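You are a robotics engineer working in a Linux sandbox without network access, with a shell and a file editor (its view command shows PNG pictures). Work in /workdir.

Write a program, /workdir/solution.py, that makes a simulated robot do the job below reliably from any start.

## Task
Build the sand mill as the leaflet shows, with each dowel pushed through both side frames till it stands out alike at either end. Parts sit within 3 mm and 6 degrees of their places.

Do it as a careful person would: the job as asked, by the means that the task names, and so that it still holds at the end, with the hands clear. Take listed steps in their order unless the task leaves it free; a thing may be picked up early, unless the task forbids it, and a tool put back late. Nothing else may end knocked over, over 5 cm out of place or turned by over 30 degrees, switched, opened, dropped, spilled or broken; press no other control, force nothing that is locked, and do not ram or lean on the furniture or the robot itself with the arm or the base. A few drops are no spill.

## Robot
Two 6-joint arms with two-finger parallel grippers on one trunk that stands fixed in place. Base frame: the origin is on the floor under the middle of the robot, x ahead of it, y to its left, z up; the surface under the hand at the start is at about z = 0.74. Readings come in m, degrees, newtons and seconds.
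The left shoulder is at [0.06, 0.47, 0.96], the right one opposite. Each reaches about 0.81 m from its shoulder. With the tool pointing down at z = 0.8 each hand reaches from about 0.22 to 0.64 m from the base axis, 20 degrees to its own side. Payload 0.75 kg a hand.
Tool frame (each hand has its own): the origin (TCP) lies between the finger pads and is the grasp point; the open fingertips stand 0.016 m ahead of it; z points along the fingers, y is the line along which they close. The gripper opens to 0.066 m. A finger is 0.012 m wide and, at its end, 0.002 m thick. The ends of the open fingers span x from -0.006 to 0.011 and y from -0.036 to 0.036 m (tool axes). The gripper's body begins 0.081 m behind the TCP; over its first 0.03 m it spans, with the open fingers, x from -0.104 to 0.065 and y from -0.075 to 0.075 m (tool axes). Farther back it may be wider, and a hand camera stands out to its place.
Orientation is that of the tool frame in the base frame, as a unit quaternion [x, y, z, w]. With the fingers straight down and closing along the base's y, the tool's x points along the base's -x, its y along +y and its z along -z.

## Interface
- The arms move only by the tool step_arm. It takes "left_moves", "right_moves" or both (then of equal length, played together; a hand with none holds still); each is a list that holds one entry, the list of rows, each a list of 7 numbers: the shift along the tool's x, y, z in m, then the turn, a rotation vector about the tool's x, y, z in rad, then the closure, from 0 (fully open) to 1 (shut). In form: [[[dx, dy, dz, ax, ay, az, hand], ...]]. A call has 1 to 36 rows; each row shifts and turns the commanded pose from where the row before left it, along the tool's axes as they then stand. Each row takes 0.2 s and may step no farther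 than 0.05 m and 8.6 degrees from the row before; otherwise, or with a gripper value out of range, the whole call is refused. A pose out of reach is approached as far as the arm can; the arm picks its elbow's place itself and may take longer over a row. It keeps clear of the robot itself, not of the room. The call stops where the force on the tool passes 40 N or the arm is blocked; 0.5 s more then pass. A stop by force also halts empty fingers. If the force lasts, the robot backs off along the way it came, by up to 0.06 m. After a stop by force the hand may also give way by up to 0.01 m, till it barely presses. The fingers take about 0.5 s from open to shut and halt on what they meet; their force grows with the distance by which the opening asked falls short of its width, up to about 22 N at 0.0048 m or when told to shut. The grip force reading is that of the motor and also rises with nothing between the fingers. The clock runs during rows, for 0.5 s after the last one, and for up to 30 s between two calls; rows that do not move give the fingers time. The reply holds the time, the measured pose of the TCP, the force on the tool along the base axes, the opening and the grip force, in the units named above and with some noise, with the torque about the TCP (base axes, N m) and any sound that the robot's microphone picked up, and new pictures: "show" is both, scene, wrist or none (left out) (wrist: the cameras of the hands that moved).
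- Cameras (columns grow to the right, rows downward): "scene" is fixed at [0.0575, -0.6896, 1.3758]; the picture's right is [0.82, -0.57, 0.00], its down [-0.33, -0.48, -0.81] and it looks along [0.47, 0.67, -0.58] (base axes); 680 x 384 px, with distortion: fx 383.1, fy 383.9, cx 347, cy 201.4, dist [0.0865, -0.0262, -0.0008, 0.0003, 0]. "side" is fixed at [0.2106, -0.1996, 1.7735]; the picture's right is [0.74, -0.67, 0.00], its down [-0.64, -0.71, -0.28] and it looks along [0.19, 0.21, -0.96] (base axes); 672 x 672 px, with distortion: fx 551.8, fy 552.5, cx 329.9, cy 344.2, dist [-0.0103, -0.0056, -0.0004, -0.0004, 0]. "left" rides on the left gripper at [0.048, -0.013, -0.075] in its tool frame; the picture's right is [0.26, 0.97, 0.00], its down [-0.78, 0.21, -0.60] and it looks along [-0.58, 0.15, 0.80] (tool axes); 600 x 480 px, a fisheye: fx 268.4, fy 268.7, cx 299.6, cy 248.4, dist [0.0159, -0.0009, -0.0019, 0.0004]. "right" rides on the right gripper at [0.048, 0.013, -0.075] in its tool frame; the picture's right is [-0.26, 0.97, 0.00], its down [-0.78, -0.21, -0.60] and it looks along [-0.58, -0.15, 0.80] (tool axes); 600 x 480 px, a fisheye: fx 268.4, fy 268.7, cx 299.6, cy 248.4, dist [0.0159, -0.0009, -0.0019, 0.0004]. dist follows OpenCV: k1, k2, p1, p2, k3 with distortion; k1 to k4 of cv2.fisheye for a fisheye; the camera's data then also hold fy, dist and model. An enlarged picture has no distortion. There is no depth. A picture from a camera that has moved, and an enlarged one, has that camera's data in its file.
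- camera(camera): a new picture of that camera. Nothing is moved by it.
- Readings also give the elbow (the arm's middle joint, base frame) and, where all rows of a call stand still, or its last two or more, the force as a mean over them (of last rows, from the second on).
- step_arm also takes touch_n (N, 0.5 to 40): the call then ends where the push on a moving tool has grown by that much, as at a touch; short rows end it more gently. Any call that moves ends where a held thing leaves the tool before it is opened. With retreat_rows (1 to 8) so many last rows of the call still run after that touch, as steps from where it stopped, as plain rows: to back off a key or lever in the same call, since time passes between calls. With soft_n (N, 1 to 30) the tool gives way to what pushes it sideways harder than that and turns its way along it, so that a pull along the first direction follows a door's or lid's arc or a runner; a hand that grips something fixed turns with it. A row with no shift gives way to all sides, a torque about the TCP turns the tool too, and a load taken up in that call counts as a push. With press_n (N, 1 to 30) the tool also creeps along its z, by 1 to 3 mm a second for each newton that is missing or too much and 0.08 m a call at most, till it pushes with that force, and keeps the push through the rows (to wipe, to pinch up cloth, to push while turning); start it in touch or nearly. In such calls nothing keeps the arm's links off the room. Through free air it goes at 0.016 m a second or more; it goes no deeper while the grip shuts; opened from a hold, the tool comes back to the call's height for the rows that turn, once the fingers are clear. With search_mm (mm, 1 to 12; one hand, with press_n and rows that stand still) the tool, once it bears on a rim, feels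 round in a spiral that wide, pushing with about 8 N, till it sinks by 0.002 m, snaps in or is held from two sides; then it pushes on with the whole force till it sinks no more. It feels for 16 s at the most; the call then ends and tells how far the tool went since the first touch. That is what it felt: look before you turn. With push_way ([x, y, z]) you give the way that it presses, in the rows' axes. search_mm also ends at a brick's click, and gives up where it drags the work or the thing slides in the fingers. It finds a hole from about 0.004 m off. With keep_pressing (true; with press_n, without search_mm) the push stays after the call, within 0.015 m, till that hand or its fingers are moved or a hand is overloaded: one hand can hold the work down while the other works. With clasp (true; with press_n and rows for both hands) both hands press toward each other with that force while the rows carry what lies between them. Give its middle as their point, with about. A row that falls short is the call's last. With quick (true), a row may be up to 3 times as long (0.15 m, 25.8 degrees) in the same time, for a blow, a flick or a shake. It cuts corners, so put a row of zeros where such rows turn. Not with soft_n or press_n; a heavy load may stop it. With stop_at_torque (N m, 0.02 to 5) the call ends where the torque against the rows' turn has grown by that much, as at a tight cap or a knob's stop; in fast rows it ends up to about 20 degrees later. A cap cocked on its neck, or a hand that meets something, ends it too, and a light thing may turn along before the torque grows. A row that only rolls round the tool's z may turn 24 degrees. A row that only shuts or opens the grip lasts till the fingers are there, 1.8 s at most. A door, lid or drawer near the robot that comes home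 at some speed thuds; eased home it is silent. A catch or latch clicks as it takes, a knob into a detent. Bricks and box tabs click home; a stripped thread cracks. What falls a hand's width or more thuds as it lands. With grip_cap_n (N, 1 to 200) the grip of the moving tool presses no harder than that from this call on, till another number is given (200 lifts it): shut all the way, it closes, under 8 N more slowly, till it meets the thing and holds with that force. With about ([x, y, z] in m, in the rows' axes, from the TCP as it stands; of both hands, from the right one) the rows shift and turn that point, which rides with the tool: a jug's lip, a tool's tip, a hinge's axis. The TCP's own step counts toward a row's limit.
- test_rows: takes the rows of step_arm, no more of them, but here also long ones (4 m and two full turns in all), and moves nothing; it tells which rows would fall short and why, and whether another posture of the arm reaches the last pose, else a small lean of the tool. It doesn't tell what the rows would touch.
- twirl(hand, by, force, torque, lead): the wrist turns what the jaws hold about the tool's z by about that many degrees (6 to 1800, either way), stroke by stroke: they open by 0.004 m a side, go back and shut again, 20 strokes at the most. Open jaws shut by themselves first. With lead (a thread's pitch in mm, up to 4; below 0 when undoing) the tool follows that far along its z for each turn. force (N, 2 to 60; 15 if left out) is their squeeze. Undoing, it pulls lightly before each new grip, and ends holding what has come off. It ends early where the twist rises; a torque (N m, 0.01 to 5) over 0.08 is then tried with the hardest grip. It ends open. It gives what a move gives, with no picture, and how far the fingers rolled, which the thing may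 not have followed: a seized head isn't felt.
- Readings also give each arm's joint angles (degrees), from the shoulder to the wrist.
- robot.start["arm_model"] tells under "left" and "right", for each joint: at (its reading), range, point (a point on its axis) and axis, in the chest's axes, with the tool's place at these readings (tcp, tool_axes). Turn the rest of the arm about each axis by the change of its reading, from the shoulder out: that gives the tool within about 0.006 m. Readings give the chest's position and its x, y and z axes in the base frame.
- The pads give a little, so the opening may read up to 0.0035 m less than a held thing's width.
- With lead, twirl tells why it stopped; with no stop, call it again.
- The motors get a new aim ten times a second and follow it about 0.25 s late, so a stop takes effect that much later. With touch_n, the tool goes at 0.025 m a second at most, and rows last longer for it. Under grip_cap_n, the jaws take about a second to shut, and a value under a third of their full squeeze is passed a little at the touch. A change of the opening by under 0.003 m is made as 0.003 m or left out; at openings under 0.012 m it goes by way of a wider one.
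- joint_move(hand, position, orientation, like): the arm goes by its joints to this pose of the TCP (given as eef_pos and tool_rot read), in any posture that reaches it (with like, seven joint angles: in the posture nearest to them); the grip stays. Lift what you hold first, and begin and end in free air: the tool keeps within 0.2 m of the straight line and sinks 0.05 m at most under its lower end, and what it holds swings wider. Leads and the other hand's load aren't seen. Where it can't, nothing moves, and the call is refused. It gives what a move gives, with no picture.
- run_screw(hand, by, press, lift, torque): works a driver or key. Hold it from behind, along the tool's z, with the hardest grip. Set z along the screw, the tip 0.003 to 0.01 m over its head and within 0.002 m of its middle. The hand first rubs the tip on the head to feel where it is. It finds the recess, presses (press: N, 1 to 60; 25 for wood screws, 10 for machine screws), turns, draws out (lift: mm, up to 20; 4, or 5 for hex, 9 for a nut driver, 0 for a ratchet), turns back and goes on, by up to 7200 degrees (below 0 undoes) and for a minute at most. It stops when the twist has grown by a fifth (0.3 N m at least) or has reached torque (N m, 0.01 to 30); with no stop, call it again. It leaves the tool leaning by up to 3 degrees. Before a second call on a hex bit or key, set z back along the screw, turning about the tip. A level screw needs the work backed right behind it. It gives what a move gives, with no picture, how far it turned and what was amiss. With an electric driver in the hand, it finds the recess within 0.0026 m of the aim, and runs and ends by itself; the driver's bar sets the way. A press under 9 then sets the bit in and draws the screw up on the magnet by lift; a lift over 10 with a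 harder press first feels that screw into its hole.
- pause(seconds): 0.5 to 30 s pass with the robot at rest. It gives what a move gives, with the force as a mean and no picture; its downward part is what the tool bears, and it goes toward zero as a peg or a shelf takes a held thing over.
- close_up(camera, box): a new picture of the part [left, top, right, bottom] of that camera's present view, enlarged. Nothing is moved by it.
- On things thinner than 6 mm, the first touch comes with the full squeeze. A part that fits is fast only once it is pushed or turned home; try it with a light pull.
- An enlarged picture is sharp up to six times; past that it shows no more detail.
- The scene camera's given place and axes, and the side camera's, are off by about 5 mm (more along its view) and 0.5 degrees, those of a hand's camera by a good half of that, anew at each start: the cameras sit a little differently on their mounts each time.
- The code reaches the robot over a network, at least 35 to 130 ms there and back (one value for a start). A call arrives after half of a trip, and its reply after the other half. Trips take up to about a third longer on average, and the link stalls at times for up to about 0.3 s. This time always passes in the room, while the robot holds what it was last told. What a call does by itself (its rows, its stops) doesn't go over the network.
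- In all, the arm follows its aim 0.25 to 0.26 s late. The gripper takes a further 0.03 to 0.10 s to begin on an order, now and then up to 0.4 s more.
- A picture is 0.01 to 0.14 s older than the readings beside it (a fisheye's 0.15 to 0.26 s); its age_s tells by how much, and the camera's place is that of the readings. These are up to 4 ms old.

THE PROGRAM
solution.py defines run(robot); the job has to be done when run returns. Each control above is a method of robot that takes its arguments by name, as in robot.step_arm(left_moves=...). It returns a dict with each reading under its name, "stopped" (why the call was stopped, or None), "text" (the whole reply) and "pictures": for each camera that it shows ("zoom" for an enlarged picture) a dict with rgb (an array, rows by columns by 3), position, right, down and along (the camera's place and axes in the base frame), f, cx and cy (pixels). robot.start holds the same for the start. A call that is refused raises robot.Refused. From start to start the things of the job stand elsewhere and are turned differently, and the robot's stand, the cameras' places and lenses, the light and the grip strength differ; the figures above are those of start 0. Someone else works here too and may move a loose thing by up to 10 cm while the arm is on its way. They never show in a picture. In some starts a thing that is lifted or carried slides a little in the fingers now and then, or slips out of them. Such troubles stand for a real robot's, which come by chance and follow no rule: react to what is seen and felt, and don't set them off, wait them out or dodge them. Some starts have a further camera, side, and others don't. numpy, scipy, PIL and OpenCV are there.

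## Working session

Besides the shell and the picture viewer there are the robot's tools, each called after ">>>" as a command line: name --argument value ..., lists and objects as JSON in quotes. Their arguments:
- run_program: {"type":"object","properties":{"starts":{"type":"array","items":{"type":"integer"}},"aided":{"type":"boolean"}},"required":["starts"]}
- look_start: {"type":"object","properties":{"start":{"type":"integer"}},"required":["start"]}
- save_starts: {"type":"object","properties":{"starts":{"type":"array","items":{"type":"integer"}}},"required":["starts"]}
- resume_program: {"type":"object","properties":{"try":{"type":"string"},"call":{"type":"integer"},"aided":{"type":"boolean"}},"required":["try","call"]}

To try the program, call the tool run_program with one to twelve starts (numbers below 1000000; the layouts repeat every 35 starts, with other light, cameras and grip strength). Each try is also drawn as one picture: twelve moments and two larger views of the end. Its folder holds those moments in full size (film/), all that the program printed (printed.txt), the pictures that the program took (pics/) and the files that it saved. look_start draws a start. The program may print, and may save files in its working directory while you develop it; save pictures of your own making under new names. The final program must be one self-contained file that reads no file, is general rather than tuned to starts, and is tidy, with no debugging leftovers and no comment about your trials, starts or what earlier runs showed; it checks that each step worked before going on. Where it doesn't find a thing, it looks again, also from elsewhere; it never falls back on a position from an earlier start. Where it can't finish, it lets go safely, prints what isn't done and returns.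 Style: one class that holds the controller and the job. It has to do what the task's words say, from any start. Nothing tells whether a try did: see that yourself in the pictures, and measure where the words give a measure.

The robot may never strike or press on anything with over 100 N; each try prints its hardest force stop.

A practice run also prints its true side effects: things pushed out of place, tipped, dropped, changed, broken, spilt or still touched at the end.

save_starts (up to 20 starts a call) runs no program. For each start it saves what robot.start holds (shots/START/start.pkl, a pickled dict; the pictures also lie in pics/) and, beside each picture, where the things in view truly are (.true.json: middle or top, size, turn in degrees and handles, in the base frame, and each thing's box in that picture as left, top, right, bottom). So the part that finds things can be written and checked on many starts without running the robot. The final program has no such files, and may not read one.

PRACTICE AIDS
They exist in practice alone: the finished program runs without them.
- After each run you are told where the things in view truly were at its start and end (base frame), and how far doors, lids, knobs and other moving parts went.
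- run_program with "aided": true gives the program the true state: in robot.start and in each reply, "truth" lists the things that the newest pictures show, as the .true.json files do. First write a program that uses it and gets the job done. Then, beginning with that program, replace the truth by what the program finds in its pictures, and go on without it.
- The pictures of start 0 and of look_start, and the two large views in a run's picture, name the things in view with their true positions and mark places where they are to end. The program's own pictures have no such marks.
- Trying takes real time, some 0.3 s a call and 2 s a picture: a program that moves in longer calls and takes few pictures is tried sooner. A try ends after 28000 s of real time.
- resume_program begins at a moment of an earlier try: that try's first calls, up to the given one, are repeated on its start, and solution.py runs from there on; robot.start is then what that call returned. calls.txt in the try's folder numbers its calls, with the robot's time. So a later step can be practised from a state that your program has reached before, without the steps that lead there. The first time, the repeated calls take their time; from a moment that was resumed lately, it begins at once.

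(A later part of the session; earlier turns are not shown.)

```bash
cd /workdir; grep -E "EXP|FED|centred|FAILED|ENTERED" runs/066_start83/log.txt | sed 's/^\[[^]]*\] *//' | cut -c1-200
```

```text
FED 0 0 left 72.6 d [-0.8 -72.6 0.3] [0.8 -0.3] w [1.0 -1.4 0.4] l [0.3 0.2] b [377.6 95.0 1.2] s up -0.2 tip -0.2
EXP loop 0
centred 0.65 [-0.   0.   0.1] [0.62 0.79 0.  ]
FED 0 0 left 41.5 d [0.8 -71.5 1.6] [0.0 -0.4] w [2.0 -1.0 0.5] l [1.9 1.3] b [378.4 94.7 1.5] s [0.2 -0.1 0.1 0.0 0.2 0.2] [-0.3 0.0 -0.0 -0.2 -0.0 -0.1] up 0.2 tip 0.2
FED 1 1 left 40.4 d [0.3 -70.4 1.0] [-0.1 -0.6] w [1.2 -0.5 0.3] l [1.9 0.7] b [378.8 94.4 1.8] s [0.6 -0.2 0.3 0.4 0.2 -0.2] [-0.4 0.1 -0.2 -0.3 0.1 -0.3] up -0.2 tip -0.2
FED 0 2 left 39.0 d [-0.5 -69.0 1.0] [0.4 -0.6] w [1.1 0.2 0.4] l [2.0 -0.1] b [378.6 94.1 1.9] s [0.5 -0.0 0.0 -0.0 0.4 -0.1] [-0.5 0.2 -0.4 -0.4 0.1 -0.4] up -0.1 tip -0.2
FED 1 0 left 38.2 d [0.1 -68.2 0.0] [-0.1 -1.5] w [1.3 0.3 0.8] l [2.1 0.4] b [378.9 94.0 2.1] s [0.8 -0.1 0.2 0.2 0.4 -0.1] [-0.7 0.3 -0.6 -0.5 0.1 -0.3] up 0.1 tip -0.1
FED 0 1 left 36.8 d [0.1 -66.8 -0.6] [0.0 -1.3] w [1.7 0.2 1.6] l [2.0 0.1] b [378.9 93.7 2.4] s [0.8 -0.3 0.2 0.1 0.2 -0.1] [-0.8 0.4 -0.5 -0.6 -0.0 -0.2] up 0.7 tip 0.2
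FED 1 0 left 35.4 d [0.0 -65.4 -0.8] [0.2 -2.2] w [1.5 0.1 1.1] l [2.2 0.1] b [378.9 92.8 3.0] s [0.8 -0.3 0.3 0.1 0.4 0.1] [-0.8 0.4 -0.5 -0.5 -0.2 -0.4] up 0.8 tip 0.3
FED 0 1 left 29.0 d [-2.4 -59.0 2.2] [0.3 -1.4] w [-2.5 -1.4 1.9] l [-0.7 0.1] b [378.1 91.8 3.1] s [0.5 -0.0 -0.1 -0.1 0.2 0.1] [-0.3 0.4 -0.4 -0.2 -0.2 -0.1] up 2.4 tip -1.1
FED 0 0 left 28.3 d [0.2 -58.3 1.4] [0.3 -0.4] w [0.2 -2.0 1.4] l [1.1 1.8] b [378.6 91.1 3.4] s [0.5 -0.0 -0.1 -0.2 0.3 0.1] [-0.3 0.4 -0.3 -0.3 -0.3 -0.1] up 1.1 tip 0.6
FED 1 1 left 26.9 d [0.0 -56.9 0.8] [0.3 -0.2] w [0.5 -1.5 1.2] l [1.4 1.5] b [379.5 90.8 3.7] s [0.6 -0.1 -0.1 -0.4 0.4 0.3] [-0.5 0.5 -0.4 -0.2 -0.2 -0.4] up 0.9 tip 0.3
FED 0 0 left 25.3 d [0.1 -55.3 0.9] [0.4 -0.2] w [0.7 -1.3 0.8] l [1.9 1.5] b [379.0 90.0 4.2] s [0.8 -0.2 0.0 -0.1 0.3 -0.1] [-0.6 0.5 -0.4 -0.2 -0.2 -0.4] up 0.7 tip 0.3
FED 0 1 left 23.8 d [0.4 -53.8 0.8] [0.5 0.4] w [0.6 -1.0 0.9] l [2.0 1.2] b [379.4 89.3 4.6] s [0.8 -0.3 0.1 -0.2 0.3 0.1] [-0.7 0.4 -0.4 -0.2 -0.3 -0.5] up 0.7 tip 0.4
FED 1 0 left 22.1 d [0.6 -52.1 0.7] [0.5 -0.2] w [0.8 -0.7 0.7] l [2.1 0.8] b [379.9 88.3 5.1] s [0.8 -0.3 0.2 0.1 0.5 -0.2] [-0.8 0.4 -0.3 -0.2 -0.3 -0.6] up 0.6 tip 0.4
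FED 0 1 left 17.3 d [0.1 -47.3 2.0] [0.9 -0.2] w [0.3 -1.0 1.3] l [0.6 0.4] b [379.3 86.8 5.5] s [0.7 -0.1 -0.0 -0.2 0.5 -0.0] [-0.5 0.3 -0.1 -0.1 -0.4 -0.4] up 1.1 tip 0.5
FED 0 0 left 15.9 d [0.4 -45.9 2.1] [0.8 -0.7] w [0.7 -0.9 0.8] l [1.1 0.4] b [380.0 86.0 5.9] s [0.8 -0.1 0.0 -0.0 0.4 -0.4] [-0.4 0.3 -0.2 -0.3 -0.2 -0.3] up 0.8 tip 0.6
FED 1 1 left 9.0 d [-2.8 -39.0 1.9] [-0.1 -0.9] w [-2.7 -1.2 1.7] l [-1.4 -0.1] b [378.9 85.7 6.1] s [0.4 0.1 -0.3 -0.4 0.2 0.2] [0.1 0.4 -0.3 -0.2 -0.1 -0.0] up 2.5 tip -1.4
FED 0 0 left 8.7 d [1.4 -38.7 2.3] [-0.2 -0.5] w [1.4 -2.3 1.7] l [0.7 2.2] b [379.5 85.5 6.2] s [0.5 0.0 -0.0 -0.0 0.2 -0.1] [-0.1 0.5 -0.3 -0.2 -0.0 -0.1] up 1.3 tip 0.9
FED 1 1 left 8.0 d [1.7 -38.0 1.9] [0.1 -0.5] w [1.6 -2.4 1.4] l [1.6 2.7] b [379.8 85.4 6.4] s [0.6 -0.0 0.1 -0.0 0.4 -0.1] [-0.4 0.6 -0.4 -0.2 0.1 -0.3] up 1.3 tip 0.8
FED 2 2 left 6.9 d [0.5 -36.9 1.5] [-0.1 -0.4] w [0.7 -2.1 1.2] l [1.8 2.5] b [379.5 85.1 6.5] s [0.7 -0.1 0.1 -0.1 0.3 -0.0] [-0.4 0.6 -0.6 -0.2 -0.0 -0.4] up 0.7 tip 0.4
centred 0.65 [0.  0.2 0. ] [ 0.09  0.13 -0.36]
FED 0 0 left 6.6 d [1.4 -36.6 1.5] [0.5 -0.2] w [1.5 -2.0 0.6] l [1.5 2.1] b [380.3 84.6 6.8] s [0.2 -0.1 0.0 -0.4 0.1 0.4] [-0.2 -0.0 0.0 -0.2 -0.1 -0.0] up 0.8 tip 0.6
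FED 1 1 left 5.7 d [0.9 -35.7 1.3] [0.7 -0.3] w [1.1 -1.9 0.7] l [2.0 2.1] b [380.7 83.9 7.2] s [0.5 -0.1 0.1 -0.5 0.1 0.4] [-0.4 0.1 -0.1 -0.2 -0.1 -0.2] up 0.6 tip 0.5
FED 2 2 left 4.4 d [0.8 -34.4 1.0] [0.7 -0.5] w [1.0 -1.3 0.4] l [1.9 1.6] b [380.9 83.6 7.4] s [0.7 -0.1 0.1 -0.5 0.2 0.3] [-0.6 0.2 -0.3 -0.2 -0.0 -0.4] up 0.4 tip 0.3
centred 0.95 [ 0.  -0.  -0.2] [0.92 1.11 0.15]
FED 0 0 left 3.4 d [1.0 -33.4 0.3] [0.7 -1.0] w [1.6 -0.8 0.7] l [2.3 1.3] b [381.8 82.8 7.9] s [0.2 -0.1 0.0 -0.3 0.2 0.1] [-0.3 0.0 -0.1 -0.2 -0.1 -0.1] up 0.6 tip 0.5
FED 1 1 left 2.5 d [0.7 -32.5 -0.4] [0.1 -2.1] w [1.2 -0.5 0.8] l [2.3 0.9] b [382.4 82.9 8.1] s [0.4 -0.1 0.1 -0.3 0.3 -0.1] [-0.5 0.2 -0.3 -0.2 -0.0 -0.4] up 1.0 tip 0.4
FED 0 2 left 1.8 d [0.5 -31.8 -0.4] [-0.2 -2.4] w [1.0 -0.2 1.1] l [1.9 0.4] b [382.4 82.5 8.2] s [0.8 -0.3 0.3 -0.0 0.2 -0.1] [-0.6 0.4 -0.5 -0.3 0.0 -0.4] up 1.2 tip 0.4
EXP in True 1033
EXP in d [0.7 -32.0 0.2] [0.0 -1.7] w [1.2 -0.1 1.4] [0.2 -1.4] in 36.2 l [1.9 0.4] b [382.5 82.6 8.2] g [0.6 -49.6 -0.6] s [0.0 -0.0 0.0 -0.0 0.0 -0.0] [-0.0 0.0 -0.0 -0.0 0.0 -0.0]
EXP truth [('frame', [0.39, 0.06, 0.837]), ('frame', [0.383, 0.107, 0.836]), ('wheel', [0.361, 0.08, 0.853]), ('dowel', [0.366, 0.048, 0.854])]
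FED 0 0 left -48.8 d [-0.5 -32.6 0.5] [0.1 -1.2] w [-0.1 -0.2 1.3] l [0.6 -0.1] b [382.0 82.5 8.2] s [-0.3 0.1 -0.2 -0.4 -0.0 0.2] [0.1 0.3 -0.4 -0.2 0.2 -0.1] up 1.1 tip 0.2
FED 1 1 left -48.8 d [0.9 -33.7 1.4] [-0.6 -1.8] w [0.9 -0.6 2.3] l [-0.8 -0.2] b [382.3 82.3 8.2] s [-0.1 -0.0 0.0 -0.2 -0.1 -0.1] [0.0 0.3 -0.3 -0.1 0.1 -0.0] up 2.2 tip 0.9
FED 2 2 left -48.8 d [0.8 -35.6 2.1] [-0.1 -1.4] w [0.8 -0.1 2.3] l [-2.3 0.4] b [382.3 82.3 8.2] s [-0.1 -0.1 0.1 -0.0 0.1 -0.3] [-0.0 0.3 -0.2 -0.1 0.2 0.2] up 2.3 tip 0.8
centred 0.7 [-0.1 -0.1 -0. ] [ 0.13  0.06 -0.51]
FED 3 0 left -48.6 d [0.4 -35.3 0.7] [0.1 0.0] w [0.4 1.7 1.7] l [-3.0 -0.7] b [382.1 82.2 8.2] s [0.1 -0.0 -0.0 -0.2 -0.1 0.0] [-0.0 -0.0 0.1 0.0 -0.1 -0.0] up 0.8 tip 0.3
FED 4 1 left -48.6 d [0.5 -36.0 0.2] [-0.2 1.2] w [0.6 3.1 2.1] l [-4.1 -1.0] b [381.9 82.1 8.1] s [0.1 -0.2 0.1 0.0 -0.3 -0.0] [-0.0 -0.1 0.2 -0.0 -0.1 -0.1] up 0.7 tip 0.3
FED 5 2 left -48.4 d [0.0 -36.8 0.4] [1.3 0.5] w [1.0 5.4 1.9] l [-4.4 -0.6] b [381.5 79.9 8.5] s [-0.0 0.0 -0.1 -0.3 -0.1 0.2] [0.0 -0.1 0.3 -0.0 -0.2 -0.0] up 0.9 tip 0.3
centred 0.75 [ 0.1 -0.1  0.1] [0.58 0.32 0.58]
FED 6 0 left -48.1 d [0.2 -37.0 0.6] [0.4 0.4] w [0.7 2.9 2.2] l [-4.2 -0.5] b [380.9 78.8 8.2] s [-0.1 0.0 -0.1 -0.1 -0.2 0.4] [0.0 0.0 0.1 -0.0 -0.1 -0.1] up 0.9 tip 0.4
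FED 7 1 left -48.0 d [0.4 -37.7 0.2] [0.3 1.3] w [0.9 3.6 2.5] l [-4.6 -0.3] b [380.5 78.0 8.2] s [-0.3 -0.0 -0.1 -0.2 -0.2 0.5] [0.1 0.0 0.1 -0.1 -0.1 0.0] up 1.0 tip 0.3
FED 8 2 left -47.4 d [0.4 -38.3 1.0] [0.6 1.1] w [0.6 4.7 2.3] l [-4.7 -0.4] b [380.6 77.2 8.5] s [-0.4 0.1 -0.0 0.2 -0.0 -0.1] [0.0 0.0 0.1 -0.2 -0.2 0.1] up 0.8 tip 0.4
centred 0.65 [-0.1 -0.1 -0. ] [ 0.19 -0.22  0.13]
FED 9 0 left -47.6 d [0.2 -37.7 1.0] [0.6 0.6] w [0.6 2.7 2.1] l [-4.4 -0.4] b [380.3 75.9 8.2] s [-0.2 0.1 -0.1 0.1 -0.1 -0.0] [0.1 -0.0 0.1 -0.1 -0.1 0.1] up 1.0 tip 0.3
FED 10 1 left -47.2 d [-0.1 -38.4 -0.1] [0.9 1.2] w [0.7 4.2 2.2] l [-4.9 -0.5] b [380.2 74.7 8.4] s [-0.2 0.0 -0.2 -0.1 -0.2 0.2] [0.1 -0.0 0.2 -0.2 -0.1 0.2] up 0.5 tip 0.3
FED 11 2 left -47.0 d [0.4 -38.8 0.5] [0.6 0.7] w [0.9 5.3 2.3] l [-4.8 -0.3] b [379.9 72.9 8.6] s [-0.3 0.1 -0.2 -0.1 -0.2 0.4] [-0.0 0.1 0.1 -0.0 -0.1 0.0] up 0.9 tip 0.3
centred 0.7 [-0.1 -0.1 -0.1] [ 0.61  0.03 -0.15]
```

```bash
cd /workdir && wc -l src/*.py && cat dev/build.py
```

```text
    94 src/a_head.py
   222 src/b_shapes.py
   280 src/c_vision.py
   147 src/c_vision2.py
   186 src/d_arm.py
   100 src/d_holds.py
   265 src/e_core.py
   130 src/f_sight.py
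   188 src/f_sight2.py
   173 src/g_plan.py
   226 src/h_handle.py
   100 src/h_site.py
   577 src/i_job.py
   156 src/k_run.py
  2844 total
"""build.py [extra dev file]: concatenates src/*.py (and an experiment that overrides run) into solution.py"""
import sys,glob
s=''.join(open(f).read() for f in sorted(glob.glob('/workdir/src/*.py')))
for f in sys.argv[1:]: s+='\n\n'+open(f).read()
open('/workdir/solution.py','w').write(s)
compile(s,'solution.py','exec');print(len(s.splitlines()),'lines')
```

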